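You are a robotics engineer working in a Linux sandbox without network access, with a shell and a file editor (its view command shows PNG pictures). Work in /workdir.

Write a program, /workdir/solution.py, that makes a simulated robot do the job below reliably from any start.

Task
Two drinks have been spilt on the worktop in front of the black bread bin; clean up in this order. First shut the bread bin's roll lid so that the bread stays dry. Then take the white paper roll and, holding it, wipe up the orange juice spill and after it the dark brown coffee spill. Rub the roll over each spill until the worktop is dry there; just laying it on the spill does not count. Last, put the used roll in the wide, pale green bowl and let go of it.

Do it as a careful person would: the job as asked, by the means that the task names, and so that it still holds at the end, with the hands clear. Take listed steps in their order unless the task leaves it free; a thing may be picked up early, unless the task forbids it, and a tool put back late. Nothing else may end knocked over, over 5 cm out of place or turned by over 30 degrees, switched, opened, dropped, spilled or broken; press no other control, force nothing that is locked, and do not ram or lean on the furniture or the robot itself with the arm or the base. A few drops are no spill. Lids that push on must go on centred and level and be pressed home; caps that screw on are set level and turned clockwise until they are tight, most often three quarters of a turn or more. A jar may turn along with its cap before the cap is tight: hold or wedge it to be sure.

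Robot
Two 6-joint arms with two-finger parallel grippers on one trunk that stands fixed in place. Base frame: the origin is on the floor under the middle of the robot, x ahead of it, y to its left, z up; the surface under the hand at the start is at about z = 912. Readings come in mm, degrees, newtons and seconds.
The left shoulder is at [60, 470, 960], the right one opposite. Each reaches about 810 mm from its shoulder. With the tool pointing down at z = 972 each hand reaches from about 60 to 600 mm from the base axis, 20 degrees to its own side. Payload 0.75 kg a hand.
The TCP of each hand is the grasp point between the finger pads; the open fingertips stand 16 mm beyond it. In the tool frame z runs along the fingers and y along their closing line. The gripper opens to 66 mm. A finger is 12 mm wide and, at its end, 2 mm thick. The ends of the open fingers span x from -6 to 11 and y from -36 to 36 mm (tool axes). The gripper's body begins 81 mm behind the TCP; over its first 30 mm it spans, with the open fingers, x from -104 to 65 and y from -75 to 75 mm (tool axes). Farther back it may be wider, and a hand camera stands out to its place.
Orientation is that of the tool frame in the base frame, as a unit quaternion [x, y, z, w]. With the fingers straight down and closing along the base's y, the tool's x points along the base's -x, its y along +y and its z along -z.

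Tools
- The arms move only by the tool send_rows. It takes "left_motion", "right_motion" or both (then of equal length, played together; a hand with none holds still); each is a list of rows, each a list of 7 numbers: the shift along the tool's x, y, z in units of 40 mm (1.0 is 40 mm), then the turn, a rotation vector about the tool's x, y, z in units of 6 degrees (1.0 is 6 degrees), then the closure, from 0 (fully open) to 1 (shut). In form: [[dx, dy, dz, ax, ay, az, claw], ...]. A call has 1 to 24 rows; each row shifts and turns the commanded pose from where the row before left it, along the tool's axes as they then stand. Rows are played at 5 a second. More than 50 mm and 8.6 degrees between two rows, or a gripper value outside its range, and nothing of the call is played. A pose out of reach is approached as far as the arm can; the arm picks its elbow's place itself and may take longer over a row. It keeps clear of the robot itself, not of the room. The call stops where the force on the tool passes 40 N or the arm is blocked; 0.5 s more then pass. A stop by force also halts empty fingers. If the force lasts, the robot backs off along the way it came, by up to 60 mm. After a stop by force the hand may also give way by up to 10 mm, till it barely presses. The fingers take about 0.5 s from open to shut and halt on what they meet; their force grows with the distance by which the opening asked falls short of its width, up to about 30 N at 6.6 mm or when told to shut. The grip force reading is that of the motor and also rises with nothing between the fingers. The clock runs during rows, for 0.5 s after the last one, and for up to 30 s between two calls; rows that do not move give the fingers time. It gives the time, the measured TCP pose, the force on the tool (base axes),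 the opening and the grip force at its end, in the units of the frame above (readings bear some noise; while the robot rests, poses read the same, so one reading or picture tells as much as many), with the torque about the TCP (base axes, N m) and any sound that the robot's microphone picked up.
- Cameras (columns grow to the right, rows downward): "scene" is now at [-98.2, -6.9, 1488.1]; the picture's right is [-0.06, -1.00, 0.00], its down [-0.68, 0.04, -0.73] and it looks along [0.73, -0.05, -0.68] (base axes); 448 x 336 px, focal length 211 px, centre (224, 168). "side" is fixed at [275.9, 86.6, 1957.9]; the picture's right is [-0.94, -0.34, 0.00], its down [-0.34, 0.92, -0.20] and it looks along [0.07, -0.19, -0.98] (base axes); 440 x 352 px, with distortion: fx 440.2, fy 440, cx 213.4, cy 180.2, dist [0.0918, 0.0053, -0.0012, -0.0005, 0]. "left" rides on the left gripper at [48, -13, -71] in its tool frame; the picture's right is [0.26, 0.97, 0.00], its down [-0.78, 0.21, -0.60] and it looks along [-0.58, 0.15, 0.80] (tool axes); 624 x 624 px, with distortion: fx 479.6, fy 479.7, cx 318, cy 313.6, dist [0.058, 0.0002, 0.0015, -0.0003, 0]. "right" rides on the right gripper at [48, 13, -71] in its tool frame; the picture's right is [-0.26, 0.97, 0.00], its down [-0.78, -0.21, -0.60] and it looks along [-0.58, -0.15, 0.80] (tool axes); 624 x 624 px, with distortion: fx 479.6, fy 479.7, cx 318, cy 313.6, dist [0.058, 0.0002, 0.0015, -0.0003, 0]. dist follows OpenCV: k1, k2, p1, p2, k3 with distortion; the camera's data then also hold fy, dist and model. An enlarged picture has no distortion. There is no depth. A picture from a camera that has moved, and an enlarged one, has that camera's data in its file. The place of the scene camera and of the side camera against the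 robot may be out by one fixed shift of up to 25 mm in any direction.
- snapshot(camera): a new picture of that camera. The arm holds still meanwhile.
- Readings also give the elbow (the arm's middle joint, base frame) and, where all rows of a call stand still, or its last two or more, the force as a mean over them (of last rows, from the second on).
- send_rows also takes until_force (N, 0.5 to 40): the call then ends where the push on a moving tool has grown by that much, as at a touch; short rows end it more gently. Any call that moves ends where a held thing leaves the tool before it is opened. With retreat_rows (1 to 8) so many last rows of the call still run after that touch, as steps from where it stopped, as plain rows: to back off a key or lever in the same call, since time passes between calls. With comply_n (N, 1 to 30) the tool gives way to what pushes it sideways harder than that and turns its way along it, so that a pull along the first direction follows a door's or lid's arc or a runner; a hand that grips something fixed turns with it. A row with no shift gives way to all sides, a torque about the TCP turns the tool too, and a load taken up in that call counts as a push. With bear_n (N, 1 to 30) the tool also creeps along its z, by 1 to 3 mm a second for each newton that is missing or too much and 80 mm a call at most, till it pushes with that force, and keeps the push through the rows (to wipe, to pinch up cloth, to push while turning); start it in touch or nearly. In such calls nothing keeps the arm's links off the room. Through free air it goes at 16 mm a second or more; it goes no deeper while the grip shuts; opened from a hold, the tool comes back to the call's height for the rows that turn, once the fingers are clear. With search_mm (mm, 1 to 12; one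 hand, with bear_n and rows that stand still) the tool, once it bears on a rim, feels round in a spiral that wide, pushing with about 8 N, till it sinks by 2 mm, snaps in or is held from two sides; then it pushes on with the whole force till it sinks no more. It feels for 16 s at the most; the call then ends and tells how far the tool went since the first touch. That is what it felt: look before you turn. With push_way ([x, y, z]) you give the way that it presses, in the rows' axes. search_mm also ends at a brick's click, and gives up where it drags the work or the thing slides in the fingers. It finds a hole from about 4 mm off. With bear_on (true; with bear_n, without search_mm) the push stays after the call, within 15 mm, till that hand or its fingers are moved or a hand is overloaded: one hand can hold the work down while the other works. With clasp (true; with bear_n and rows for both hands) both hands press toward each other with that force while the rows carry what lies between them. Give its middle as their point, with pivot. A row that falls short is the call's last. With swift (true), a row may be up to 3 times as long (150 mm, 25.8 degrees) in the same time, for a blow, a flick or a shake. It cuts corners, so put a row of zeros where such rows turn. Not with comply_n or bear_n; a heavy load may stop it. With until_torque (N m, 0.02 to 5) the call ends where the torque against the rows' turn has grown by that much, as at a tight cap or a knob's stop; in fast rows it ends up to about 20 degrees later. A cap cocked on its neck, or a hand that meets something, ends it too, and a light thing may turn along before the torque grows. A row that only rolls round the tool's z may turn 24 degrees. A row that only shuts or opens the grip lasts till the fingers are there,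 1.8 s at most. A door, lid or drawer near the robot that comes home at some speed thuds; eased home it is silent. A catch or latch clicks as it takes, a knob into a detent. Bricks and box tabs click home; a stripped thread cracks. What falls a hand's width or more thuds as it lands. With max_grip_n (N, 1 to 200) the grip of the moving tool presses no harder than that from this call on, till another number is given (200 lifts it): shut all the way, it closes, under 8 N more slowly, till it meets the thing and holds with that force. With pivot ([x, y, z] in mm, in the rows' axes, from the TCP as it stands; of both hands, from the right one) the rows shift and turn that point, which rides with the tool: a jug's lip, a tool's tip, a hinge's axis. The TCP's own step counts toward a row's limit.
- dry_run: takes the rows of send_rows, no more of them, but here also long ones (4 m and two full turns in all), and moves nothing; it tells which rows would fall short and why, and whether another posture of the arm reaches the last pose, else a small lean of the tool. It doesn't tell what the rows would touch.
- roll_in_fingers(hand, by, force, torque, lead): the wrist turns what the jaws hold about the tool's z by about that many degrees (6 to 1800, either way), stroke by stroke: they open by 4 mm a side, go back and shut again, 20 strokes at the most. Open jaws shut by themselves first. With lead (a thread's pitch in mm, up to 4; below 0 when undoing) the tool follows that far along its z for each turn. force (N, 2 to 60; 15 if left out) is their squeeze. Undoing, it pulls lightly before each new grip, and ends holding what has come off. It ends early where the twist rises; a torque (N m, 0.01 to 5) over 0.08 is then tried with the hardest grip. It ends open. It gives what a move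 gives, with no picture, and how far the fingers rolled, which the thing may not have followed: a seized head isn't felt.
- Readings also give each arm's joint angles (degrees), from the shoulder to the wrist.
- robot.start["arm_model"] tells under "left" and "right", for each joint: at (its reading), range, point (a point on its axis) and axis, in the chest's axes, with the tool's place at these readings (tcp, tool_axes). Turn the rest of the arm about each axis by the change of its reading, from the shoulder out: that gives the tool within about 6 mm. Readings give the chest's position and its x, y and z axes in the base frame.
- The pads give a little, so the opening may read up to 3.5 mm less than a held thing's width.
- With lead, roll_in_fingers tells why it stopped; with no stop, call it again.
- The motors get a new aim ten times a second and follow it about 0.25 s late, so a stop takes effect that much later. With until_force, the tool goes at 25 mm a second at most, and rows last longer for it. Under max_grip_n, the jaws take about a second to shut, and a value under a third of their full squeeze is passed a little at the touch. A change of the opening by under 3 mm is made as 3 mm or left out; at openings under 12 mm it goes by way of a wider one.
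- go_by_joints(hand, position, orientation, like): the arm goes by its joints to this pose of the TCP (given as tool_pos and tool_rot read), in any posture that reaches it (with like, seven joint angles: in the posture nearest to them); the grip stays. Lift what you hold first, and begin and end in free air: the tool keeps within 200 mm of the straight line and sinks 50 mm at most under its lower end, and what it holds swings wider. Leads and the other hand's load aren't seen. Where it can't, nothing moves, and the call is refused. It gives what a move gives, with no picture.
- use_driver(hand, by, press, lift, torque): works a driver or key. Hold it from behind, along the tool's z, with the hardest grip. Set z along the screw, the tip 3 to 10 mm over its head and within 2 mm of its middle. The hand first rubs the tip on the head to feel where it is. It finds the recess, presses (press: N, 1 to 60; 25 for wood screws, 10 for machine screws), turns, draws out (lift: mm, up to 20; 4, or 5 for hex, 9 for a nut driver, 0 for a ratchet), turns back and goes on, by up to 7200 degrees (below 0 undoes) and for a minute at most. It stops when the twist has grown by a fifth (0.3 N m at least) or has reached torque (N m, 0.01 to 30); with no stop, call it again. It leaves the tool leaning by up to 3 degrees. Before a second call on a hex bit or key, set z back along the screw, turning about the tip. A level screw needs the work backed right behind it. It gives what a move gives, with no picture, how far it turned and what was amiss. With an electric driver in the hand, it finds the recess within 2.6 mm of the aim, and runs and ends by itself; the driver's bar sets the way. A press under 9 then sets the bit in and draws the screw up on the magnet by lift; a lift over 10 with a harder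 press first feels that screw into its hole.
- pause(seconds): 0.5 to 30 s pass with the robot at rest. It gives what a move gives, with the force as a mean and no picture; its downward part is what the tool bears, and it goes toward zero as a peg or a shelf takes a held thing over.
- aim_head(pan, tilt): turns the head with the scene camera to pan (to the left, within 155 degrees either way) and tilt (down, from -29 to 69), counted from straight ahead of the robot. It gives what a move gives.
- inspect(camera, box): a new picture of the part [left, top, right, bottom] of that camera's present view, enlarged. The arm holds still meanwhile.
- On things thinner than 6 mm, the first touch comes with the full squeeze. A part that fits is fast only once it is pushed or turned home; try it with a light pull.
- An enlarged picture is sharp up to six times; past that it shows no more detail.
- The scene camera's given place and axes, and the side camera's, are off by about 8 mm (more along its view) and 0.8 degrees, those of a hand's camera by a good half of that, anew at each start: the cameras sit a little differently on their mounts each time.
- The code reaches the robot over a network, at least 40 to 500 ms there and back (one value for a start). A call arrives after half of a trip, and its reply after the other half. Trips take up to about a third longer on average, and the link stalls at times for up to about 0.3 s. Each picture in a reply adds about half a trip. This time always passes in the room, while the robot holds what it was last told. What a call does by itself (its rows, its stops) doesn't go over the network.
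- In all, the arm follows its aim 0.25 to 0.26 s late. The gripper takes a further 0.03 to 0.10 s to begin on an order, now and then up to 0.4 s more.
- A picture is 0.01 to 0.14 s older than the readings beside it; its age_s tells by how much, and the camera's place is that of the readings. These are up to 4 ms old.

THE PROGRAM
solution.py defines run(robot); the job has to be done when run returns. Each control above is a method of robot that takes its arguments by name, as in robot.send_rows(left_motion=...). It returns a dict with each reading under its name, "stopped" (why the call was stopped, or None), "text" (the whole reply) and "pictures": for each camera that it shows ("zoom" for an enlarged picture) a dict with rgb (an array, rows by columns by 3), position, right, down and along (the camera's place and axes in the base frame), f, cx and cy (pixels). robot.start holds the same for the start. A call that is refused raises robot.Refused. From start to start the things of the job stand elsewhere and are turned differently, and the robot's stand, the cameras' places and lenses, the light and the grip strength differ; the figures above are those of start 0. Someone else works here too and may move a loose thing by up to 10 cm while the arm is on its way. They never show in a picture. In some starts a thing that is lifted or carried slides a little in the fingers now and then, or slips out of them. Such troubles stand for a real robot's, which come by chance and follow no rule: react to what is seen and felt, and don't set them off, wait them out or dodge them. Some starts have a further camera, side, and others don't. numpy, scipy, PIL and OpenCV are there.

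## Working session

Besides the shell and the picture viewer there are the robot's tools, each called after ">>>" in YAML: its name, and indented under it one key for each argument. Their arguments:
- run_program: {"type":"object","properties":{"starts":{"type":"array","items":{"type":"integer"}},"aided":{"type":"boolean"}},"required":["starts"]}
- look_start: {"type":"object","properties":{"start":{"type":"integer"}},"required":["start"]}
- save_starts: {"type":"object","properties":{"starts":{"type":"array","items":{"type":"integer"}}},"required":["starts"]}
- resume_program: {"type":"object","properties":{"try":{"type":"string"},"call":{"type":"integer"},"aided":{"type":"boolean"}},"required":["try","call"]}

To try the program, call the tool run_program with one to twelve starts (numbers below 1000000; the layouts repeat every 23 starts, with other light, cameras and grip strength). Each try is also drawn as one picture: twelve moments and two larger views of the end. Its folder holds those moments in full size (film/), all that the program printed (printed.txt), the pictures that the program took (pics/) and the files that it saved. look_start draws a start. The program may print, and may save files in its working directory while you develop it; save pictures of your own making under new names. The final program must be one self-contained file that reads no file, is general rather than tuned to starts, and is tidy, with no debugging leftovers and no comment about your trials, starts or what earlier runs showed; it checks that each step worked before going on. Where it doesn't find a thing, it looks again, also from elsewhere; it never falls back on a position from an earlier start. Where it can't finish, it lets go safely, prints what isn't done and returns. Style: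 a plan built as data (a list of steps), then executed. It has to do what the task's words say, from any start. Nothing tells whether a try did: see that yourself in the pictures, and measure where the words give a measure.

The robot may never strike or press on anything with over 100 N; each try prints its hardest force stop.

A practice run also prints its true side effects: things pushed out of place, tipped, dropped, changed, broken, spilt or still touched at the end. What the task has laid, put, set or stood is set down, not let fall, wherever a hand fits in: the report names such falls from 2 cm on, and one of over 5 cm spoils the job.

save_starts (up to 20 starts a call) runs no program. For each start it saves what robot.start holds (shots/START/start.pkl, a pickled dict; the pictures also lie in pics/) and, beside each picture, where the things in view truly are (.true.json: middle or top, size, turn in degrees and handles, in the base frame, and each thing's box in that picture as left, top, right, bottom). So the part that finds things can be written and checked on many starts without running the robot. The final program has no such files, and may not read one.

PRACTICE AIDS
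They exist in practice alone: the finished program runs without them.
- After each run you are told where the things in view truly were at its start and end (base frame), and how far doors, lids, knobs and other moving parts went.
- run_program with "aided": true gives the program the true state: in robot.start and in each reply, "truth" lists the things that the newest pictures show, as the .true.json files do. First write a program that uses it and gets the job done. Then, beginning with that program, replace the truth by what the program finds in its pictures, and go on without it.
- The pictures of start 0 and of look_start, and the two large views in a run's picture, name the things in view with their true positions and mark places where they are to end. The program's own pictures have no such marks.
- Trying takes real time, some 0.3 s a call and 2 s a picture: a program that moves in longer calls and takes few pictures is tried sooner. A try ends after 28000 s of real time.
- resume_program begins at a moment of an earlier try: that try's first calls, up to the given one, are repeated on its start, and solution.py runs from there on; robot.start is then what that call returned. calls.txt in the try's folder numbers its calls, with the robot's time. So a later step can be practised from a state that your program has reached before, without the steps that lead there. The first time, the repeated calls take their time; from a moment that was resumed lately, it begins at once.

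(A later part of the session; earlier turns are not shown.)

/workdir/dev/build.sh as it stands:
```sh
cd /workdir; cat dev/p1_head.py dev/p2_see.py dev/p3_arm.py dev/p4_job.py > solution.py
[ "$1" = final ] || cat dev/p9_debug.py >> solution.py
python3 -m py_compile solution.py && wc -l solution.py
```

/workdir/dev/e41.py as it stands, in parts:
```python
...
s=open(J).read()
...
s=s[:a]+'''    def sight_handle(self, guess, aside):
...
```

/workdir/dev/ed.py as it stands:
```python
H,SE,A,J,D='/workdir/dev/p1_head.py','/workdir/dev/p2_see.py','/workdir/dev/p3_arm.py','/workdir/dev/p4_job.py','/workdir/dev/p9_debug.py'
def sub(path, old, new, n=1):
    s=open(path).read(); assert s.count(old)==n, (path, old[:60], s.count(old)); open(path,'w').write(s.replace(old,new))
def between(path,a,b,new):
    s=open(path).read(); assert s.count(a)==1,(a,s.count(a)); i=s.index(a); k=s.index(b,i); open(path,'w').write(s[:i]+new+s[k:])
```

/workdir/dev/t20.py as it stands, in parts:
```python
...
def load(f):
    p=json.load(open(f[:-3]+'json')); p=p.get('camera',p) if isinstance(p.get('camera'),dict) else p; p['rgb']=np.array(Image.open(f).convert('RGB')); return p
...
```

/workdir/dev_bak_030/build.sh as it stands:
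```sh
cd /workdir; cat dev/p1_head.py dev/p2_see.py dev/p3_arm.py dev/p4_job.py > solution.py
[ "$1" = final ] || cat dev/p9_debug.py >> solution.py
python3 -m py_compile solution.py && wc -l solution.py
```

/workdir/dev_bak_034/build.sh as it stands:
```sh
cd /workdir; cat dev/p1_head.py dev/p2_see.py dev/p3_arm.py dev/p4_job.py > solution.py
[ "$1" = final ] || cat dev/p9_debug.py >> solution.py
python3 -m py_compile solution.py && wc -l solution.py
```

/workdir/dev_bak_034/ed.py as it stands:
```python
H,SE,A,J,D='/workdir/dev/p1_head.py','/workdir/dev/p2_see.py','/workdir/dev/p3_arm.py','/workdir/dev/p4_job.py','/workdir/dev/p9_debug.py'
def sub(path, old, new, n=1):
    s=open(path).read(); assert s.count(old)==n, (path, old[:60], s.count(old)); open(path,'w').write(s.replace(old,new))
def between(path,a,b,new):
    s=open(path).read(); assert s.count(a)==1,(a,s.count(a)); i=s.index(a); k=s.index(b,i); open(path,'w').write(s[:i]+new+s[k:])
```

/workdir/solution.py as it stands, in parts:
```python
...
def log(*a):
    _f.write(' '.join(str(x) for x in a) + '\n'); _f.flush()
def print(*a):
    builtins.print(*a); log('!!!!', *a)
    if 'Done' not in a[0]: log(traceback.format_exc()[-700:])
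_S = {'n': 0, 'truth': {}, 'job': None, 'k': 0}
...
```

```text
                    ~~~~~~~~~~~^^^^^^^^^^^^^^^^^^^^^^^^^^^^^^^^^^^^^^^^^^^^^^
  File "solution.py", line 1223, in g
    r = f(*a, **k); j = _S['job']; s = j.scene
                                       ^^^^^^^
AttributeError: 'NoneType' object has no attribute 'scene'

start 143: the program crashed; ended at 0 s after 0 calls; force stops 0; side effects: toilet roll4 was laid on the spill, not wiped over it; picture: runs/037_start143/film.png
truly, at the start (base frame, mm): bread bin roll middle [772.0, -175.0, 1076.0], turned to 48.0 degrees (shut 0.0, open 68.0); toilet roll middle [324.0, -1.0, 962.0], turned 87.0 degrees; pasta bowl4 top [340.0, -170.0, 919.0], turned 0.0 degrees; checked tea towel middle [368.0, 390.0, 982.0], its own corners [[377.0, 264.0, 931.0], [393.0, 476.0, 920.0], [349.0, 515.0, 969.0], [361.0, 284.0, 941.0]], 25% lying open; pasta bowl middle [340.0, -170.0, 935.0], turned 0.0 degrees; food tub middle [485.0, 463.0, 978.0], turned 0.0 degrees; food tub middle [485.0, 465.0, 961.0], turned 0.0 degrees; glass middle [538.0, 303.0, 978.0], turned 0.0 degrees; dish rack middle [577.0, 395.0, 976.0], turned 0.0 degrees; mixing bowl middle [650.0, 467.0, 983.0], turned 0.0 degrees; washing machine power button middle [249.0, -289.0, 776.0], slid to -0.0 (shut 0.0, open 2.0); dish brush middle [677.0, 645.0, 1030.0], turned 1.0 degrees; washing machine start button middle [249.0, -344.0, 776.0], slid to -0.0 (shut 0.0, open 2.0); bowl middle [650.0, 322.0, 964.0], turned 0.0 degrees; washing machine program dial middle [241.0, -66.0, 776.0], turned to -0.0 degrees (shut 0.0, open 315.0)
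truly, at the end (base frame, mm): bread bin roll middle [772.0, -175.0, 1076.0], turned to 48.0 degrees (shut 0.0, open 68.0); toilet roll middle [324.0, -1.0, 962.0], turned 87.0 degrees; pasta bowl4 top [340.0, -170.0, 919.0], turned 0.0 degrees; checked tea towel middle [368.0, 390.0, 982.0], its own corners [[377.0, 264.0, 931.0], [393.0, 476.0, 920.0], [349.0, 515.0, 969.0], [361.0, 284.0, 941.0]], 25% lying open; pasta bowl middle [340.0, -170.0, 935.0], turned 0.0 degrees; food tub middle [485.0, 463.0, 978.0], turned 0.0 degrees; food tub middle [485.0, 465.0, 961.0], turned 0.0 degrees; glass middle [538.0, 303.0, 978.0], turned 0.0 degrees; dish rack middle [577.0, 395.0, 976.0], turned 0.0 degrees; mixing bowl middle [650.0, 467.0, 983.0], turned 0.0 degrees; washing machine power button middle [249.0, -289.0, 776.0], slid to -0.0 (shut 0.0, open 2.0); dish brush middle [677.0, 645.0, 1030.0], turned 1.0 degrees; washing machine start button middle [249.0, -344.0, 776.0], slid to -0.0 (shut 0.0, open 2.0); bowl middle [650.0, 322.0, 964.0], turned 0.0 degrees; washing machine program dial middle [241.0, -66.0, 776.0], turned to -0.0 degrees (shut 0.0, open 315.0)
truly, parts that move: bread bin roll turns from 0 (shut) to 68 (open) degrees: 48 at the start, 48 to 48 on the way, 48 at the end; washing machine power button slides from 0 (shut) to 2 (open) mm: -0 at the start, -0 to -0 on the way, -0 at the end; washing machine start button slides from 0 (shut) to 2 (open) mm: -0 at the start, -0 to -0 on the way, -0 at the end; washing machine program dial turns from 0 (shut) to 315 (open) degrees: -0 at the start, -0 to -0 on the way, -0 at the end
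Traceback (most recent call last):
  File "solution.py", line 1242, in run
    r = _Robot(robot); _run(r)
                       ~~~~^^^
  File "solution.py", line 1167, in run
    job = Job(robot)
  File "solution.py", line 1238, in _init2
    def _init2(self, robot): _init(self, robot); _S['job'] = self
                             ~~~~~^^^^^^^^^^^^^
  File "solution.py", line 740, in __init__
    self.left, self.right = Arm(robot, "left"), Arm(robot, "right")
                            ~~~^^^^^^^^^^^^^^^
  File "solution.py", line 447, in __init__
    self.place_camera(robot.start["pictures"][name])
    ~~~~~~~~~~~~~~~~~^^^^^^^^^^^^^^^^^^^^^^^^^^^^^^^
  File "solution.py", line 547, in place_camera
    shift, rating = fit_fingers(View(picture), self.tcp, self.axes, self.gap)
                    ~~~~~~~~~~~^^^^^^^^^^^^^^^^^^^^^^^^^^^^^^^^^^^^^^^^^^^^^^
  File "solution.py", line 1223, in g
    r = f(*a, **k); j = _S['job']; s = j.scene
                                       ^^^^^^^
AttributeError: 'NoneType' object has no attribute 'scene'

start 144: the program crashed; ended at 0 s after 0 calls; force stops 0; side effects: toilet roll4 was laid on the spill, not wiped over it; picture: runs/037_start144/film.png
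truly, at the start (base frame, mm): bread bin roll middle [772.0, -175.0, 1076.0], turned to 48.0 degrees (shut 0.0, open 68.0); toilet roll middle [353.0, 33.0, 962.0], turned 31.0 degrees; pasta bowl4 top [340.0, -170.0, 919.0], turned 0.0 degrees; checked tea towel middle [368.0, 390.0, 982.0], its own corners [[377.0, 264.0, 931.0], [393.0, 476.0, 920.0], [349.0, 515.0, 969.0], [361.0, 284.0, 941.0]], 25% lying open; pasta bowl middle [340.0, -170.0, 935.0], turned 0.0 degrees; food tub middle [485.0, 463.0, 978.0], turned 0.0 degrees; food tub middle [485.0, 465.0, 961.0], turned 0.0 degrees; glass middle [538.0, 303.0, 978.0], turned 0.0 degrees; dish rack middle [577.0, 395.0, 976.0], turned 0.0 degrees; mixing bowl middle [650.0, 467.0, 983.0], turned 0.0 degrees; washing machine power button middle [249.0, -289.0, 776.0], slid to -0.0 (shut 0.0, open 2.0); dish brush middle [677.0, 645.0, 1030.0], turned 1.0 degrees; washing machine start button middle [249.0, -344.0, 776.0], slid to -0.0 (shut 0.0, open 2.0); bowl middle [650.0, 322.0, 964.0], turned 0.0 degrees; washing machine program dial middle [241.0, -66.0, 776.0], turned to -0.0 degrees (shut 0.0, open 315.0)
truly, at the end (base frame, mm): bread bin roll middle [772.0, -175.0, 1076.0], turned to 48.0 degrees (shut 0.0, open 68.0); toilet roll middle [353.0, 33.0, 962.0], turned 31.0 degrees; pasta bowl4 top [340.0, -170.0, 919.0], turned 0.0 degrees; checked tea towel middle [368.0, 390.0, 982.0], its own corners [[377.0, 264.0, 931.0], [393.0, 476.0, 920.0], [349.0, 515.0, 969.0], [361.0, 284.0, 941.0]], 25% lying open; pasta bowl middle [340.0, -170.0, 935.0], turned 0.0 degrees; food tub middle [485.0, 463.0, 978.0], turned 0.0 degrees; food tub middle [485.0, 465.0, 961.0], turned 0.0 degrees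; glass middle [538.0, 303.0, 978.0], turned 0.0 degrees; dish rack middle [577.0, 395.0, 976.0], turned 0.0 degrees; mixing bowl middle [650.0, 467.0, 983.0], turned 0.0 degrees; washing machine power button middle [249.0, -289.0, 776.0], slid to -0.0 (shut 0.0, open 2.0); dish brush middle [677.0, 645.0, 1030.0], turned 1.0 degrees; washing machine start button middle [249.0, -344.0, 776.0], slid to -0.0 (shut 0.0, open 2.0); bowl middle [650.0, 322.0, 964.0], turned 0.0 degrees; washing machine program dial middle [241.0, -66.0, 776.0], turned to -0.0 degrees (shut 0.0, open 315.0)
truly, parts that move: bread bin roll turns from 0 (shut) to 68 (open) degrees: 48 at the start, 48 to 48 on the way, 48 at the end; washing machine power button slides from 0 (shut) to 2 (open) mm: -0 at the start, -0 to -0 on the way, -0 at the end; washing machine start button slides from 0 (shut) to 2 (open) mm: -0 at the start, -0 to -0 on the way, -0 at the end; washing machine program dial turns from 0 (shut) to 315 (open) degrees: -0 at the start, -0 to -0 on the way, -0 at the end
Traceback (most recent call last):
  File "solution.py", line 1242, in run
    r = _Robot(robot); _run(r)
                       ~~~~^^^
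  File "solution.py", line 1167, in run
    job = Job(robot)
  File "solution.py", line 1238, in _init2
    def _init2(self, robot): _init(self, robot); _S['job'] = self
                             ~~~~~^^^^^^^^^^^^^
  File "solution.py", line 740, in __init__
    self.left, self.right = Arm(robot, "left"), Arm(robot, "right")
                            ~~~^^^^^^^^^^^^^^^
  File "solution.py", line 447, in __init__
    self.place_camera(robot.start["pictures"][name])
    ~~~~~~~~~~~~~~~~~^^^^^^^^^^^^^^^^^^^^^^^^^^^^^^^
  File "solution.py", line 547, in place_camera
    shift, rating = fit_fingers(View(picture), self.tcp, self.axes, self.gap)
                    ~~~~~~~~~~~^^^^^^^^^^^^^^^^^^^^^^^^^^^^^^^^^^^^^^^^^^^^^^
  File "solution.py", line 1223, in g
    r = f(*a, **k); j = _S['job']; s = j.scene
                                       ^^^^^^^
AttributeError: 'NoneType' object has no attribute 'scene'

start 145: the program crashed; ended at 0 s after 0 calls; force stops 0; side effects: toilet roll4 was laid on the spill, not wiped over it; picture: runs/037_start145/film.png
truly, at the start (base frame, mm): bread bin roll middle [772.0, -225.0, 1076.0], turned to 48.0 degrees (shut 0.0, open 68.0); toilet roll middle [428.0, 3.0, 964.0], turned 87.0 degrees; pasta bowl4 top [340.0, -220.0, 919.0], turned 0.0 degrees; checked tea towel middle [368.0, 340.0, 982.0], its own corners [[377.0, 214.0, 931.0], [393.0, 426.0, 920.0], [349.0, 465.0, 969.0], [361.0, 234.0, 941.0]], 25% lying open; pasta bowl middle [340.0, -220.0, 935.0], turned 0.0 degrees; food tub middle [485.0, 413.0, 978.0], turned 0.0 degrees; food tub middle [485.0, 415.0, 961.0], turned 0.0 degrees; glass middle [538.0, 253.0, 978.0], turned 0.0 degrees; dish rack middle [577.0, 345.0, 976.0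], turned 0.0 degrees; dish brush middle [677.0, 595.0, 1030.0], turned 1.0 degrees; mixing bowl middle [650.0, 417.0, 983.0], turned 0.0 degrees; washing machine start button middle [249.0, -394.0, 776.0], slid to -0.0 (shut 0.0, open 2.0); bottle brush middle [720.0, 553.0, 1032.0], turned 0.0 degrees
truly, at the end (base frame, mm): bread bin roll middle [772.0, -225.0, 1076.0], turned to 48.0 degrees (shut 0.0, open 68.0); toilet roll middle [428.0, 3.0, 964.0], turned 87.0 degrees; pasta bowl4 top [340.0, -220.0, 919.0], turned 0.0 degrees; checked tea towel middle [368.0, 340.0, 982.0], its own corners [[377.0, 214.0, 931.0], [393.0, 426.0, 920.0], [349.0, 465.0, 969.0], [361.0, 234.0, 941.0]], 25% lying open; pasta bowl middle [340.0, -220.0, 935.0], turned 0.0 degrees; food tub middle [485.0, 413.0, 978.0], turned 0.0 degrees; food tub middle [485.0, 415.0, 961.0], turned 0.0 degrees; glass middle [538.0, 253.0, 978.0], turned 0.0 degrees; dish rack middle [577.0, 345.0, 976.0], turned 0.0 degrees; dish brush middle [677.0, 595.0, 1030.0], turned 1.0 degrees; mixing bowl middle [650.0, 417.0, 983.0], turned 0.0 degrees; washing machine start button middle [249.0, -394.0, 776.0], slid to -0.0 (shut 0.0, open 2.0); bottle brush middle [720.0, 553.0, 1032.0], turned 0.0 degrees
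truly, parts that move: bread bin roll turns from 0 (shut) to 68 (open) degrees: 48 at the start, 48 to 48 on the way, 48 at the end; washing machine start button slides from 0 (shut) to 2 (open) mm: -0 at the start, -0 to -0 on the way, -0 at the end
Traceback (most recent call last):
  File "solution.py", line 1242, in run
    r = _Robot(robot); _run(r)
                       ~~~~^^^
  File "solution.py", line 1167, in run
    job = Job(robot)
  File "solution.py", line 1238, in _init2
    def _init2(self, robot): _init(self, robot); _S['job'] = self
                             ~~~~~^^^^^^^^^^^^^
  File "solution.py", line 740, in __init__
    self.left, self.right = Arm(robot, "left"), Arm(robot, "right")
                            ~~~^^^^^^^^^^^^^^^
  File "solution.py", line 447, in __init__
    self.place_camera(robot.start["pictures"][name])
    ~~~~~~~~~~~~~~~~~^^^^^^^^^^^^^^^^^^^^^^^^^^^^^^^
  File "solution.py", line 547, in place_camera
    shift, rating = fit_fingers(View(picture), self.tcp, self.axes, self.gap)
                    ~~~~~~~~~~~^^^^^^^^^^^^^^^^^^^^^^^^^^^^^^^^^^^^^^^^^^^^^^
  File "solution.py", line 1223, in g
    r = f(*a, **k); j = _S['job']; s = j.scene
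                                       ^^^^^^^
AttributeError: 'NoneType' object has no attribute 'scene'
```

```bash
cd /workdir/dev; python3 - <<'E'
from ed import *
sub(D,"j = _S['job']; s = j.scene\n        log('<'","j = _S['job']; s = j and j.scene\n        log('<'")
E
cat > smoke.py <<'E'
import pickle,runpy,os,sys
os.makedirs('/tmp/smoke',exist_ok=True); os.chdir('/tmp/smoke')
class Stop(BaseException): pass
class R:
    start=pickle.load(open('/workdir/shots/0/start.pkl','rb'))
    class Refused(Exception): pass
    n=0
    def __getattr__(s,name):
        def f(**k):
            s.n+=1
            if name in('snapshot','inspect'): raise Stop
            return dict(s.start,stopped=None,text='')
        return f
r=R()
try: runpy.run_path('/workdir/solution.py')['run'](r)
except Stop: print('smoke ok',r.n)
E
cd ..; bash dev/build.sh; python3 dev/smoke.py; python3 -m pyflakes solution.py 2>/dev/null | head
```

```text
1248 solution.py
smoke ok 4
```

>>> run_program:
  starts: [128,129,134,137,138,139,140,141,142,143,144,145]

```text
start 128: the program ran to its end; ended at 392 s after 164 calls; force stops 0; side effects: none; picture: runs/038_start128/film.png
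truly, at the start (base frame, mm): bread bin roll middle [822.0, -175.0, 1076.0], turned to 48.0 degrees (shut 0.0, open 68.0); toilet roll middle [415.0, 44.0, 962.0], turned -92.0 degrees; pasta bowl4 top [390.0, -170.0, 919.0], turned 0.0 degrees; checked tea towel middle [418.0, 390.0, 982.0], its own corners [[427.0, 264.0, 931.0], [443.0, 476.0, 920.0], [399.0, 515.0, 969.0], [411.0, 284.0, 941.0]], 25% lying open; pasta bowl middle [390.0, -170.0, 935.0], turned 0.0 degrees; food tub middle [535.0, 463.0, 978.0], turned 0.0 degrees; food tub middle [535.0, 465.0, 961.0], turned 0.0 degrees; glass middle [588.0, 303.0, 978.0], turned 0.0 degrees; washing machine power button middle [299.0, -289.0, 776.0], slid to -0.0 (shut 0.0, open 2.0); dish rack middle [627.0, 395.0, 976.0], turned 0.0 degrees; washing machine start button middle [299.0, -344.0, 776.0], slid to -0.0 (shut 0.0, open 2.0); washing machine program dial middle [291.0, -66.0, 776.0], turned to -0.0 degrees (shut 0.0, open 315.0); mixing bowl middle [700.0, 467.0, 983.0], turned 0.0 degrees
truly, at the end (base frame, mm): bread bin roll middle [729.0, -170.0, 1037.0], turned to -0.0 degrees (shut 0.0, open 68.0); toilet roll middle [375.0, -157.0, 969.0], turned -141.0 degrees; pasta bowl4 top [380.0, -158.0, 919.0], turned -2.0 degrees; checked tea towel middle [418.0, 390.0, 982.0], its own corners [[427.0, 264.0, 931.0], [443.0, 476.0, 920.0], [399.0, 515.0, 969.0], [411.0, 284.0, 941.0]], 25% lying open; food tub middle [535.0, 463.0, 978.0], turned 0.0 degrees; food tub middle [535.0, 465.0, 961.0], turned 0.0 degrees; glass middle [588.0, 303.0, 978.0], turned 0.0 degrees; oven function knob middle [318.0, -550.0, 788.0], turned to 0.0 degrees (shut 0.0, open 270.0); pasta bowl middle [380.0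, -158.0, 935.0], turned -2.0 degrees; dish rack middle [627.0, 395.0, 976.0], turned 0.0 degrees; mixing bowl middle [700.0, 467.0, 983.0], turned 0.0 degrees
truly, parts that move: bread bin roll turns from 0 (shut) to 68 (open) degrees: 48 at the start, -0 to 48.9 on the way, -0 at the end; washing machine power button slides from 0 (shut) to 2 (open) mm: -0 at the start, -0 to -0 on the way, -0 at the end; washing machine start button slides from 0 (shut) to 2 (open) mm: -0 at the start, -0 to -0 on the way, -0 at the end; washing machine program dial turns from 0 (shut) to 315 (open) degrees: -0 at the start, -0 to -0 on the way, -0 at the end; oven function knob turns from 0 (shut) to 270 (open) degrees: 0 at the start, 0 to 0 on the way, 0 at the end; oven temperature knob turns from 0 (shut) to 260 (open) degrees: 0 at the start, 0 to 0 on the way, 0 at the end; right wall socket switch turns from -7 (shut) to 7 (open) degrees: 7 at the start, 7 to 7 on the way, 7 at the end; left wall socket switch turns from -7 (shut) to 7 (open) degrees: 7 at the start, 7 to 7 on the way, 7 at the end
Done.

start 129: the program ran to its end; ended at 428 s after 159 calls; force stops 0; side effects: none; picture: runs/038_start129/film.png
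truly, at the start (base frame, mm): bread bin roll middle [822.0, -175.0, 1076.0], turned to 48.0 degrees (shut 0.0, open 68.0); toilet roll middle [382.0, 80.0, 962.0], turned -7.0 degrees; pasta bowl4 top [390.0, -170.0, 919.0], turned 0.0 degrees; checked tea towel middle [418.0, 390.0, 982.0], its own corners [[427.0, 264.0, 931.0], [443.0, 476.0, 920.0], [399.0, 515.0, 969.0], [411.0, 284.0, 941.0]], 25% lying open; pasta bowl middle [390.0, -170.0, 935.0], turned 0.0 degrees; food tub middle [535.0, 463.0, 978.0], turned 0.0 degrees; food tub middle [535.0, 465.0, 961.0], turned 0.0 degrees; glass middle [588.0, 303.0, 978.0], turned 0.0 degrees; dish rack middle [627.0, 395.0, 976.0], turned 0.0 degrees; washing machine power button middle [299.0, -289.0, 776.0], slid to -0.0 (shut 0.0, open 2.0); washing machine program dial middle [291.0, -66.0, 776.0], turned to -0.0 degrees (shut 0.0, open 315.0); washing machine start button middle [299.0, -344.0, 776.0], slid to -0.0 (shut 0.0, open 2.0); mixing bowl middle [700.0, 467.0, 983.0], turned 0.0 degrees
truly, at the end (base frame, mm): bread bin roll middle [728.0, -170.0, 1037.0], turned to -0.0 degrees (shut 0.0, open 68.0); toilet roll middle [369.0, -151.0, 971.0], turned -43.0 degrees; pasta bowl4 top [378.0, -154.0, 919.0], turned 1.0 degrees; checked tea towel middle [418.0, 390.0, 982.0], its own corners [[427.0, 264.0, 931.0], [443.0, 476.0, 920.0], [399.0, 515.0, 969.0], [411.0, 284.0, 941.0]], 25% lying open; food tub middle [535.0, 463.0, 978.0], turned 0.0 degrees; food tub middle [535.0, 465.0, 961.0], turned 0.0 degrees; glass middle [588.0, 303.0, 978.0], turned 0.0 degrees; oven function knob middle [318.0, -550.0, 788.0], turned to 0.0 degrees (shut 0.0, open 270.0); pasta bowl middle [378.0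, -154.0, 935.0], turned 1.0 degrees; dish rack middle [627.0, 395.0, 976.0], turned 0.0 degrees; mixing bowl middle [700.0, 467.0, 983.0], turned 0.0 degrees
truly, parts that move: bread bin roll turns from 0 (shut) to 68 (open) degrees: 48 at the start, -0 to 48 on the way, -0 at the end; washing machine power button slides from 0 (shut) to 2 (open) mm: -0 at the start, -0 to -0 on the way, -0 at the end; washing machine program dial turns from 0 (shut) to 315 (open) degrees: -0 at the start, -0 to -0 on the way, -0 at the end; washing machine start button slides from 0 (shut) to 2 (open) mm: -0 at the start, -0 to -0 on the way, -0 at the end; oven function knob turns from 0 (shut) to 270 (open) degrees: 0 at the start, 0 to 0 on the way, 0 at the end; oven temperature knob turns from 0 (shut) to 260 (open) degrees: 0 at the start, 0 to 0 on the way, 0 at the end; right wall socket switch turns from -7 (shut) to 7 (open) degrees: 7 at the start, 7 to 7 on the way, 7 at the end; left wall socket switch turns from -7 (shut) to 7 (open) degrees: 7 at the start, 7 to 7 on the way, 7 at the end
Done.

start 134: the program ran to its end; ended at 370 s after 160 calls; force stops 1, the hardest at 40 N; side effects: none; picture: runs/038_start134/film.png
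truly, at the start (base frame, mm): bread bin roll middle [822.0, -175.0, 1076.0], turned to 48.0 degrees (shut 0.0, open 68.0); toilet roll middle [504.0, 30.0, 962.0], turned -169.0 degrees; pasta bowl4 top [390.0, -170.0, 919.0], turned 0.0 degrees; checked tea towel middle [418.0, 390.0, 982.0], its own corners [[427.0, 264.0, 931.0], [443.0, 476.0, 920.0], [399.0, 515.0, 969.0], [411.0, 284.0, 941.0]], 25% lying open; pasta bowl middle [390.0, -170.0, 935.0], turned 0.0 degrees; food tub middle [535.0, 463.0, 978.0], turned 0.0 degrees; food tub middle [535.0, 465.0, 961.0], turned 0.0 degrees; glass middle [588.0, 303.0, 978.0], turned 0.0 degrees; washing machine power button middle [299.0, -289.0, 776.0], slid to -0.0 (shut 0.0, open 2.0); dish rack middle [627.0, 395.0, 976.0], turned 0.0 degrees; washing machine program dial middle [291.0, -66.0, 776.0], turned to -0.0 degrees (shut 0.0, open 315.0); washing machine start button middle [299.0, -344.0, 776.0], slid to -0.0 (shut 0.0, open 2.0); mixing bowl middle [700.0, 467.0, 983.0], turned 0.0 degrees
truly, at the end (base frame, mm): bread bin roll middle [728.0, -170.0, 1037.0], turned to -0.0 degrees (shut 0.0, open 68.0); toilet roll middle [388.0, -144.0, 973.0], turned 175.0 degrees; pasta bowl4 top [375.0, -152.0, 919.0], turned -2.0 degrees; checked tea towel middle [418.0, 390.0, 982.0], its own corners [[427.0, 264.0, 931.0], [443.0, 476.0, 920.0], [399.0, 515.0, 969.0], [411.0, 284.0, 941.0]], 25% lying open; food tub middle [535.0, 463.0, 978.0], turned 0.0 degrees; food tub middle [535.0, 465.0, 961.0], turned 0.0 degrees; glass middle [588.0, 303.0, 978.0], turned 0.0 degrees; oven function knob middle [318.0, -550.0, 788.0], turned to 0.0 degrees (shut 0.0, open 270.0); pasta bowl middle [375.0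, -152.0, 935.0], turned -2.0 degrees; dish rack middle [627.0, 395.0, 976.0], turned 0.0 degrees; mixing bowl middle [700.0, 467.0, 983.0], turned 0.0 degrees
truly, parts that move: bread bin roll turns from 0 (shut) to 68 (open) degrees: 48 at the start, -0 to 48 on the way, -0 at the end; washing machine power button slides from 0 (shut) to 2 (open) mm: -0 at the start, -0 to -0 on the way, -0 at the end; washing machine program dial turns from 0 (shut) to 315 (open) degrees: -0 at the start, -0 to -0 on the way, -0 at the end; washing machine start button slides from 0 (shut) to 2 (open) mm: -0 at the start, -0 to -0 on the way, -0 at the end; oven function knob turns from 0 (shut) to 270 (open) degrees: 0 at the start, 0 to 0 on the way, 0 at the end; oven temperature knob turns from 0 (shut) to 260 (open) degrees: 0 at the start, 0 to 0 on the way, 0 at the end; left wall socket switch turns from -7 (shut) to 7 (open) degrees: 7 at the start, 7 to 7 on the way, 7 at the end; right wall socket switch turns from -7 (shut) to 7 (open) degrees: 7 at the start, 7 to 7 on the way, 7 at the end
wipe up the coffee: stopped: stopped in row 13 (right hand): the force on the tool passed its limit at 40 N (the readings are from after the stop); the commanded pose is now the measured one
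Done.

start 137: the program ran to its end; ended at 481 s after 195 calls; force stops 1, the hardest at 40 N; side effects: none; picture: runs/038_start137/film.png
truly, at the start (base frame, mm): bread bin roll middle [772.0, -175.0, 1076.0], turned to 48.0 degrees (shut 0.0, open 68.0); toilet roll middle [384.0, 41.0, 962.0], turned -29.0 degrees; pasta bowl4 top [348.0, -163.0, 919.0], turned 93.0 degrees; checked tea towel middle [368.0, 390.0, 982.0], its own corners [[377.0, 264.0, 931.0], [393.0, 476.0, 920.0], [349.0, 515.0, 969.0], [361.0, 284.0, 941.0]], 25% lying open; pasta bowl middle [348.0, -163.0, 935.0], turned 93.0 degrees; food tub middle [485.0, 463.0, 978.0], turned 0.0 degrees; food tub middle [485.0, 465.0, 961.0], turned 0.0 degrees; glass middle [538.0, 303.0, 978.0], turned 0.0 degrees; dish rack middle [577.0, 395.0, 976.0], turned 0.0 degrees; mixing bowl middle [650.0, 467.0, 983.0], turned 0.0 degrees; washing machine power button middle [249.0, -289.0, 776.0], slid to -0.0 (shut 0.0, open 2.0); dish brush middle [677.0, 645.0, 1030.0], turned 1.0 degrees; washing machine start button middle [249.0, -344.0, 776.0], slid to -0.0 (shut 0.0, open 2.0); bowl middle [650.0, 322.0, 964.0], turned 0.0 degrees; washing machine program dial middle [241.0, -66.0, 776.0], turned to -0.0 degrees (shut 0.0, open 315.0)
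truly, at the end (base frame, mm): bread bin roll middle [679.0, -170.0, 1037.0], turned to -0.0 degrees (shut 0.0, open 68.0); toilet roll middle [327.0, -146.0, 969.0], turned -43.0 degrees; pasta bowl4 top [330.0, -150.0, 919.0], turned 87.0 degrees; checked tea towel middle [368.0, 390.0, 982.0], its own corners [[377.0, 264.0, 931.0], [393.0, 476.0, 920.0], [349.0, 515.0, 969.0], [361.0, 284.0, 941.0]], 25% lying open; food tub middle [485.0, 463.0, 978.0], turned 0.0 degrees; food tub middle [485.0, 465.0, 961.0], turned 0.0 degrees; glass middle [538.0, 303.0, 978.0], turned 0.0 degrees; dish rack middle [577.0, 395.0, 976.0], turned 0.0 degrees; mixing bowl middle [650.0, 467.0, 983.0], turned 0.0 degrees; oven function knob middle [268.0, -550.0, 788.0], turned to 0.0 degrees (shut 0.0, open 270.0); pasta bowl middle [330.0, -150.0, 935.0], turned 87.0 degrees; dish brush middle [677.0, 645.0, 1030.0], turned 1.0 degrees; large frying pan middle [592.0, -530.0, 954.0], turned 154.0 degrees; bowl middle [650.0, 322.0, 964.0], turned 0.0 degrees
truly, parts that move: bread bin roll turns from 0 (shut) to 68 (open) degrees: 48 at the start, -0 to 48 on the way, -0 at the end; washing machine power button slides from 0 (shut) to 2 (open) mm: -0 at the start, -0 to -0 on the way, -0 at the end; washing machine start button slides from 0 (shut) to 2 (open) mm: -0 at the start, -0 to -0 on the way, -0 at the end; washing machine program dial turns from 0 (shut) to 315 (open) degrees: -0 at the start, -0 to -0 on the way, -0 at the end; oven function knob turns from 0 (shut) to 270 (open) degrees: 0 at the start, 0 to 0 on the way, 0 at the end; oven temperature knob turns from 0 (shut) to 260 (open) degrees: 0 at the start, 0 to 0 on the way, 0 at the end; left wall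 socket switch turns from -7 (shut) to 7 (open) degrees: 7 at the start, 7 to 7 on the way, 7 at the end; right wall socket switch turns from -7 (shut) to 7 (open) degrees: 7 at the start, 7 to 7 on the way, 7 at the end
wipe up the coffee: stopped: stopped in row 14 (right hand): the force on the tool passed its limit at 40 N (the readings are from after the stop); the commanded pose is now the measured one
Done.

start 138: the program ran to its end; ended at 633 s after 261 calls; force stops 0; side effects: none; picture: runs/038_start138/film.png
truly, at the start (base frame, mm): bread bin roll middle [772.0, -175.0, 1076.0], turned to 48.0 degrees (shut 0.0, open 68.0); toilet roll middle [354.0, 58.0, 962.0], turned -164.0 degrees; pasta bowl4 top [340.0, -170.0, 919.0], turned 0.0 degrees; checked tea towel middle [368.0, 390.0, 982.0], its own corners [[377.0, 264.0, 931.0], [393.0, 476.0, 920.0], [349.0, 515.0, 969.0], [361.0, 284.0, 941.0]], 25% lying open; pasta bowl middle [340.0, -170.0, 935.0], turned 0.0 degrees; food tub middle [485.0, 463.0, 978.0], turned 0.0 degrees; food tub middle [485.0, 465.0, 961.0], turned 0.0 degrees; glass middle [538.0, 303.0, 978.0], turned 0.0 degrees; dish rack middle [577.0, 395.0, 976.0], turned 0.0 degrees; mixing bowl middle [650.0, 467.0, 983.0], turned 0.0 degrees; washing machine power button middle [249.0, -289.0, 776.0], slid to -0.0 (shut 0.0, open 2.0); dish brush middle [677.0, 645.0, 1030.0], turned 1.0 degrees; washing machine start button middle [249.0, -344.0, 776.0], slid to -0.0 (shut 0.0, open 2.0); bowl middle [650.0, 322.0, 964.0], turned 0.0 degrees; washing machine program dial middle [241.0, -66.0, 776.0], turned to -0.0 degrees (shut 0.0, open 315.0)
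truly, at the end (base frame, mm): bread bin roll middle [675.0, -172.0, 1037.0], turned to -0.0 degrees (shut 0.0, open 68.0); toilet roll middle [314.0, -155.0, 973.0], turned 157.0 degrees; pasta bowl4 top [328.0, -154.0, 919.0], turned 1.0 degrees; checked tea towel middle [368.0, 390.0, 982.0], its own corners [[377.0, 264.0, 931.0], [393.0, 476.0, 920.0], [349.0, 515.0, 969.0], [361.0, 284.0, 941.0]], 25% lying open; food tub middle [485.0, 463.0, 978.0], turned 0.0 degrees; food tub middle [485.0, 465.0, 961.0], turned 0.0 degrees; glass middle [538.0, 303.0, 978.0], turned 0.0 degrees; dish rack middle [577.0, 395.0, 976.0], turned 0.0 degrees; mixing bowl middle [650.0, 467.0, 983.0], turned 0.0 degrees; pasta bowl middle [328.0, -154.0, 935.0], turned 1.0 degrees; oven function knob middle [268.0, -550.0, 788.0], turned to 0.0 degrees (shut 0.0, open 270.0); large frying pan middle [592.0, -530.0, 954.0], turned 154.0 degrees; dish brush middle [677.0, 645.0, 1030.0], turned 1.0 degrees; bowl middle [650.0, 322.0, 964.0], turned 0.0 degrees
truly, parts that move: bread bin roll turns from 0 (shut) to 68 (open) degrees: 48 at the start, -0 to 48 on the way, -0 at the end; washing machine power button slides from 0 (shut) to 2 (open) mm: -0 at the start, -0 to -0 on the way, -0 at the end; washing machine start button slides from 0 (shut) to 2 (open) mm: -0 at the start, -0 to -0 on the way, -0 at the end; washing machine program dial turns from 0 (shut) to 315 (open) degrees: -0 at the start, -0 to -0 on the way, -0 at the end; oven function knob turns from 0 (shut) to 270 (open) degrees: 0 at the start, 0 to 0 on the way, 0 at the end; oven temperature knob turns from 0 (shut) to 260 (open) degrees: 0 at the start, 0 to 0 on the way, 0 at the end; right wall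 socket switch turns from -7 (shut) to 7 (open) degrees: 7 at the start, 7 to 7 on the way, 7 at the end; left wall socket switch turns from -7 (shut) to 7 (open) degrees: 7 at the start, 7 to 7 on the way, 7 at the end
wipe up the juice: the roll slipped out
wipe up the coffee: the roll had turned in the fingers
Done.

start 139: the program ran to its end; ended at 429 s after 174 calls; force stops 0; side effects: none; picture: runs/038_start139/film.png
truly, at the start (base frame, mm): bread bin roll middle [822.0, -175.0, 1076.0], turned to 48.0 degrees (shut 0.0, open 68.0); toilet roll middle [410.0, 20.0, 962.0], turned -6.0 degrees; pasta bowl4 top [390.0, -170.0, 919.0], turned 0.0 degrees; checked tea towel middle [418.0, 390.0, 982.0], its own corners [[427.0, 264.0, 931.0], [443.0, 476.0, 920.0], [399.0, 515.0, 969.0], [411.0, 284.0, 941.0]], 25% lying open; pasta bowl middle [390.0, -170.0, 935.0], turned 0.0 degrees; food tub middle [535.0, 463.0, 978.0], turned 0.0 degrees; food tub middle [535.0, 465.0, 961.0], turned 0.0 degrees; glass middle [588.0, 303.0, 978.0], turned 0.0 degrees; washing machine power button middle [299.0, -289.0, 776.0], slid to -0.0 (shut 0.0, open 2.0); dish rack middle [627.0, 395.0, 976.0], turned 0.0 degrees; washing machine program dial middle [291.0, -66.0, 776.0], turned to -0.0 degrees (shut 0.0, open 315.0); washing machine start button middle [299.0, -344.0, 776.0], slid to -0.0 (shut 0.0, open 2.0); mixing bowl middle [700.0, 467.0, 983.0], turned 0.0 degrees
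truly, at the end (base frame, mm): bread bin roll middle [728.0, -170.0, 1037.0], turned to -0.0 degrees (shut 0.0, open 68.0); toilet roll middle [372.0, -148.0, 969.0], turned -37.0 degrees; pasta bowl4 top [375.0, -150.0, 919.0], turned 2.0 degrees; checked tea towel middle [418.0, 390.0, 982.0], its own corners [[427.0, 264.0, 931.0], [443.0, 476.0, 920.0], [399.0, 515.0, 969.0], [411.0, 284.0, 941.0]], 25% lying open; food tub middle [535.0, 463.0, 978.0], turned 0.0 degrees; food tub middle [535.0, 465.0, 961.0], turned 0.0 degrees; glass middle [588.0, 303.0, 978.0], turned 0.0 degrees; oven function knob middle [318.0, -550.0, 788.0], turned to 0.0 degrees (shut 0.0, open 270.0); pasta bowl middle [375.0, -150.0, 935.0], turned 2.0 degrees; dish rack middle [627.0, 395.0, 976.0], turned 0.0 degrees; mixing bowl middle [700.0, 467.0, 983.0], turned 0.0 degrees
truly, parts that move: bread bin roll turns from 0 (shut) to 68 (open) degrees: 48 at the start, -0 to 48 on the way, -0 at the end; washing machine power button slides from 0 (shut) to 2 (open) mm: -0 at the start, -0 to -0 on the way, -0 at the end; washing machine program dial turns from 0 (shut) to 315 (open) degrees: -0 at the start, -0 to -0 on the way, -0 at the end; washing machine start button slides from 0 (shut) to 2 (open) mm: -0 at the start, -0 to -0 on the way, -0 at the end; oven function knob turns from 0 (shut) to 270 (open) degrees: 0 at the start, 0 to 0 on the way, 0 at the end; oven temperature knob turns from 0 (shut) to 260 (open) degrees: 0 at the start, 0 to 0 on the way, 0 at the end; left wall socket switch turns from -7 (shut) to 7 (open) degrees: 7 at the start, 7 to 7 on the way, 7 at the end; washing machine soap drawer slides from 0 (shut) to 200 (open) mm: 0 at the start,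 0 to 0 on the way, 0 at the end
Done.

start 140: the program ran to its end; ended at 415 s after 181 calls; force stops 0; side effects: none; picture: runs/038_start140/film.png
truly, at the start (base frame, mm): bread bin roll middle [822.0, -175.0, 1076.0], turned to 48.0 degrees (shut 0.0, open 68.0); toilet roll middle [366.0, 52.0, 962.0], turned 174.0 degrees; pasta bowl4 top [397.0, -162.0, 919.0], turned 83.0 degrees; checked tea towel middle [418.0, 390.0, 982.0], its own corners [[427.0, 264.0, 931.0], [443.0, 476.0, 920.0], [399.0, 515.0, 969.0], [411.0, 284.0, 941.0]], 25% lying open; pasta bowl middle [397.0, -162.0, 935.0], turned 83.0 degrees; food tub middle [535.0, 463.0, 978.0], turned 0.0 degrees; food tub middle [535.0, 465.0, 961.0], turned 0.0 degrees; glass middle [588.0, 303.0, 978.0], turned 0.0 degrees; washing machine power button middle [299.0, -289.0, 776.0], slid to -0.0 (shut 0.0, open 2.0); dish rack middle [627.0, 395.0, 976.0], turned 0.0 degrees; washing machine start button middle [299.0, -344.0, 776.0], slid to -0.0 (shut 0.0, open 2.0); washing machine program dial middle [291.0, -66.0, 776.0], turned to -0.0 degrees (shut 0.0, open 315.0); mixing bowl middle [700.0, 467.0, 983.0], turned 0.0 degrees
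truly, at the end (base frame, mm): bread bin roll middle [726.0, -171.0, 1037.0], turned to -0.0 degrees (shut 0.0, open 68.0); toilet roll middle [379.0, -146.0, 971.0], turned 113.0 degrees; pasta bowl4 top [371.0, -150.0, 919.0], turned 83.0 degrees; checked tea towel middle [418.0, 390.0, 982.0], its own corners [[427.0, 264.0, 931.0], [443.0, 476.0, 920.0], [399.0, 515.0, 969.0], [411.0, 284.0, 941.0]], 25% lying open; food tub middle [535.0, 463.0, 978.0], turned 0.0 degrees; food tub middle [535.0, 465.0, 961.0], turned 0.0 degrees; glass middle [588.0, 303.0, 978.0], turned 0.0 degrees; oven function knob middle [318.0, -550.0, 788.0], turned to 0.0 degrees (shut 0.0, open 270.0); pasta bowl middle [371.0, -150.0, 935.0], turned 83.0 degrees; dish rack middle [627.0, 395.0, 976.0], turned 0.0 degrees; mixing bowl middle [700.0, 467.0, 983.0], turned 0.0 degrees
truly, parts that move: bread bin roll turns from 0 (shut) to 68 (open) degrees: 48 at the start, -0 to 48.9 on the way, -0 at the end; washing machine power button slides from 0 (shut) to 2 (open) mm: -0 at the start, -0 to -0 on the way, -0 at the end; washing machine start button slides from 0 (shut) to 2 (open) mm: -0 at the start, -0 to -0 on the way, -0 at the end; washing machine program dial turns from 0 (shut) to 315 (open) degrees: -0 at the start, -0 to -0 on the way, -0 at the end; oven function knob turns from 0 (shut) to 270 (open) degrees: 0 at the start, 0 to 0 on the way, 0 at the end; oven temperature knob turns from 0 (shut) to 260 (open) degrees: 0 at the start, 0 to 0 on the way, 0 at the end; left wall socket switch turns from -7 (shut) to 7 (open) degrees: 7 at the start, 7 to 7 on the way, 7 at the end; right wall socket switch turns from -7 (shut) to 7 (open) degrees: 7 at the start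, 7 to 7 on the way, 7 at the end
Done.

start 141: the program ran to its end; ended at 448 s after 177 calls; force stops 2, the hardest at 40 N; side effects: none; picture: runs/038_start141/film.png
truly, at the start (base frame, mm): bread bin roll middle [822.0, -175.0, 1076.0], turned to 48.0 degrees (shut 0.0, open 68.0); toilet roll middle [482.0, 41.0, 962.0], turned 45.0 degrees; pasta bowl4 top [390.0, -170.0, 919.0], turned 0.0 degrees; checked tea towel middle [418.0, 390.0, 982.0], its own corners [[427.0, 264.0, 931.0], [443.0, 476.0, 920.0], [399.0, 515.0, 969.0], [411.0, 284.0, 941.0]], 25% lying open; pasta bowl middle [390.0, -170.0, 935.0], turned 0.0 degrees; food tub middle [535.0, 463.0, 978.0], turned 0.0 degrees; food tub middle [535.0, 465.0, 961.0], turned 0.0 degrees; glass middle [588.0, 303.0, 978.0], turned 0.0 degrees; washing machine power button middle [299.0, -289.0, 776.0], slid to -0.0 (shut 0.0, open 2.0); dish rack middle [627.0, 395.0, 976.0], turned 0.0 degrees; washing machine start button middle [299.0, -344.0, 776.0], slid to -0.0 (shut 0.0, open 2.0); washing machine program dial middle [291.0, -66.0, 776.0], turned to -0.0 degrees (shut 0.0, open 315.0); mixing bowl middle [700.0, 467.0, 983.0], turned 0.0 degrees
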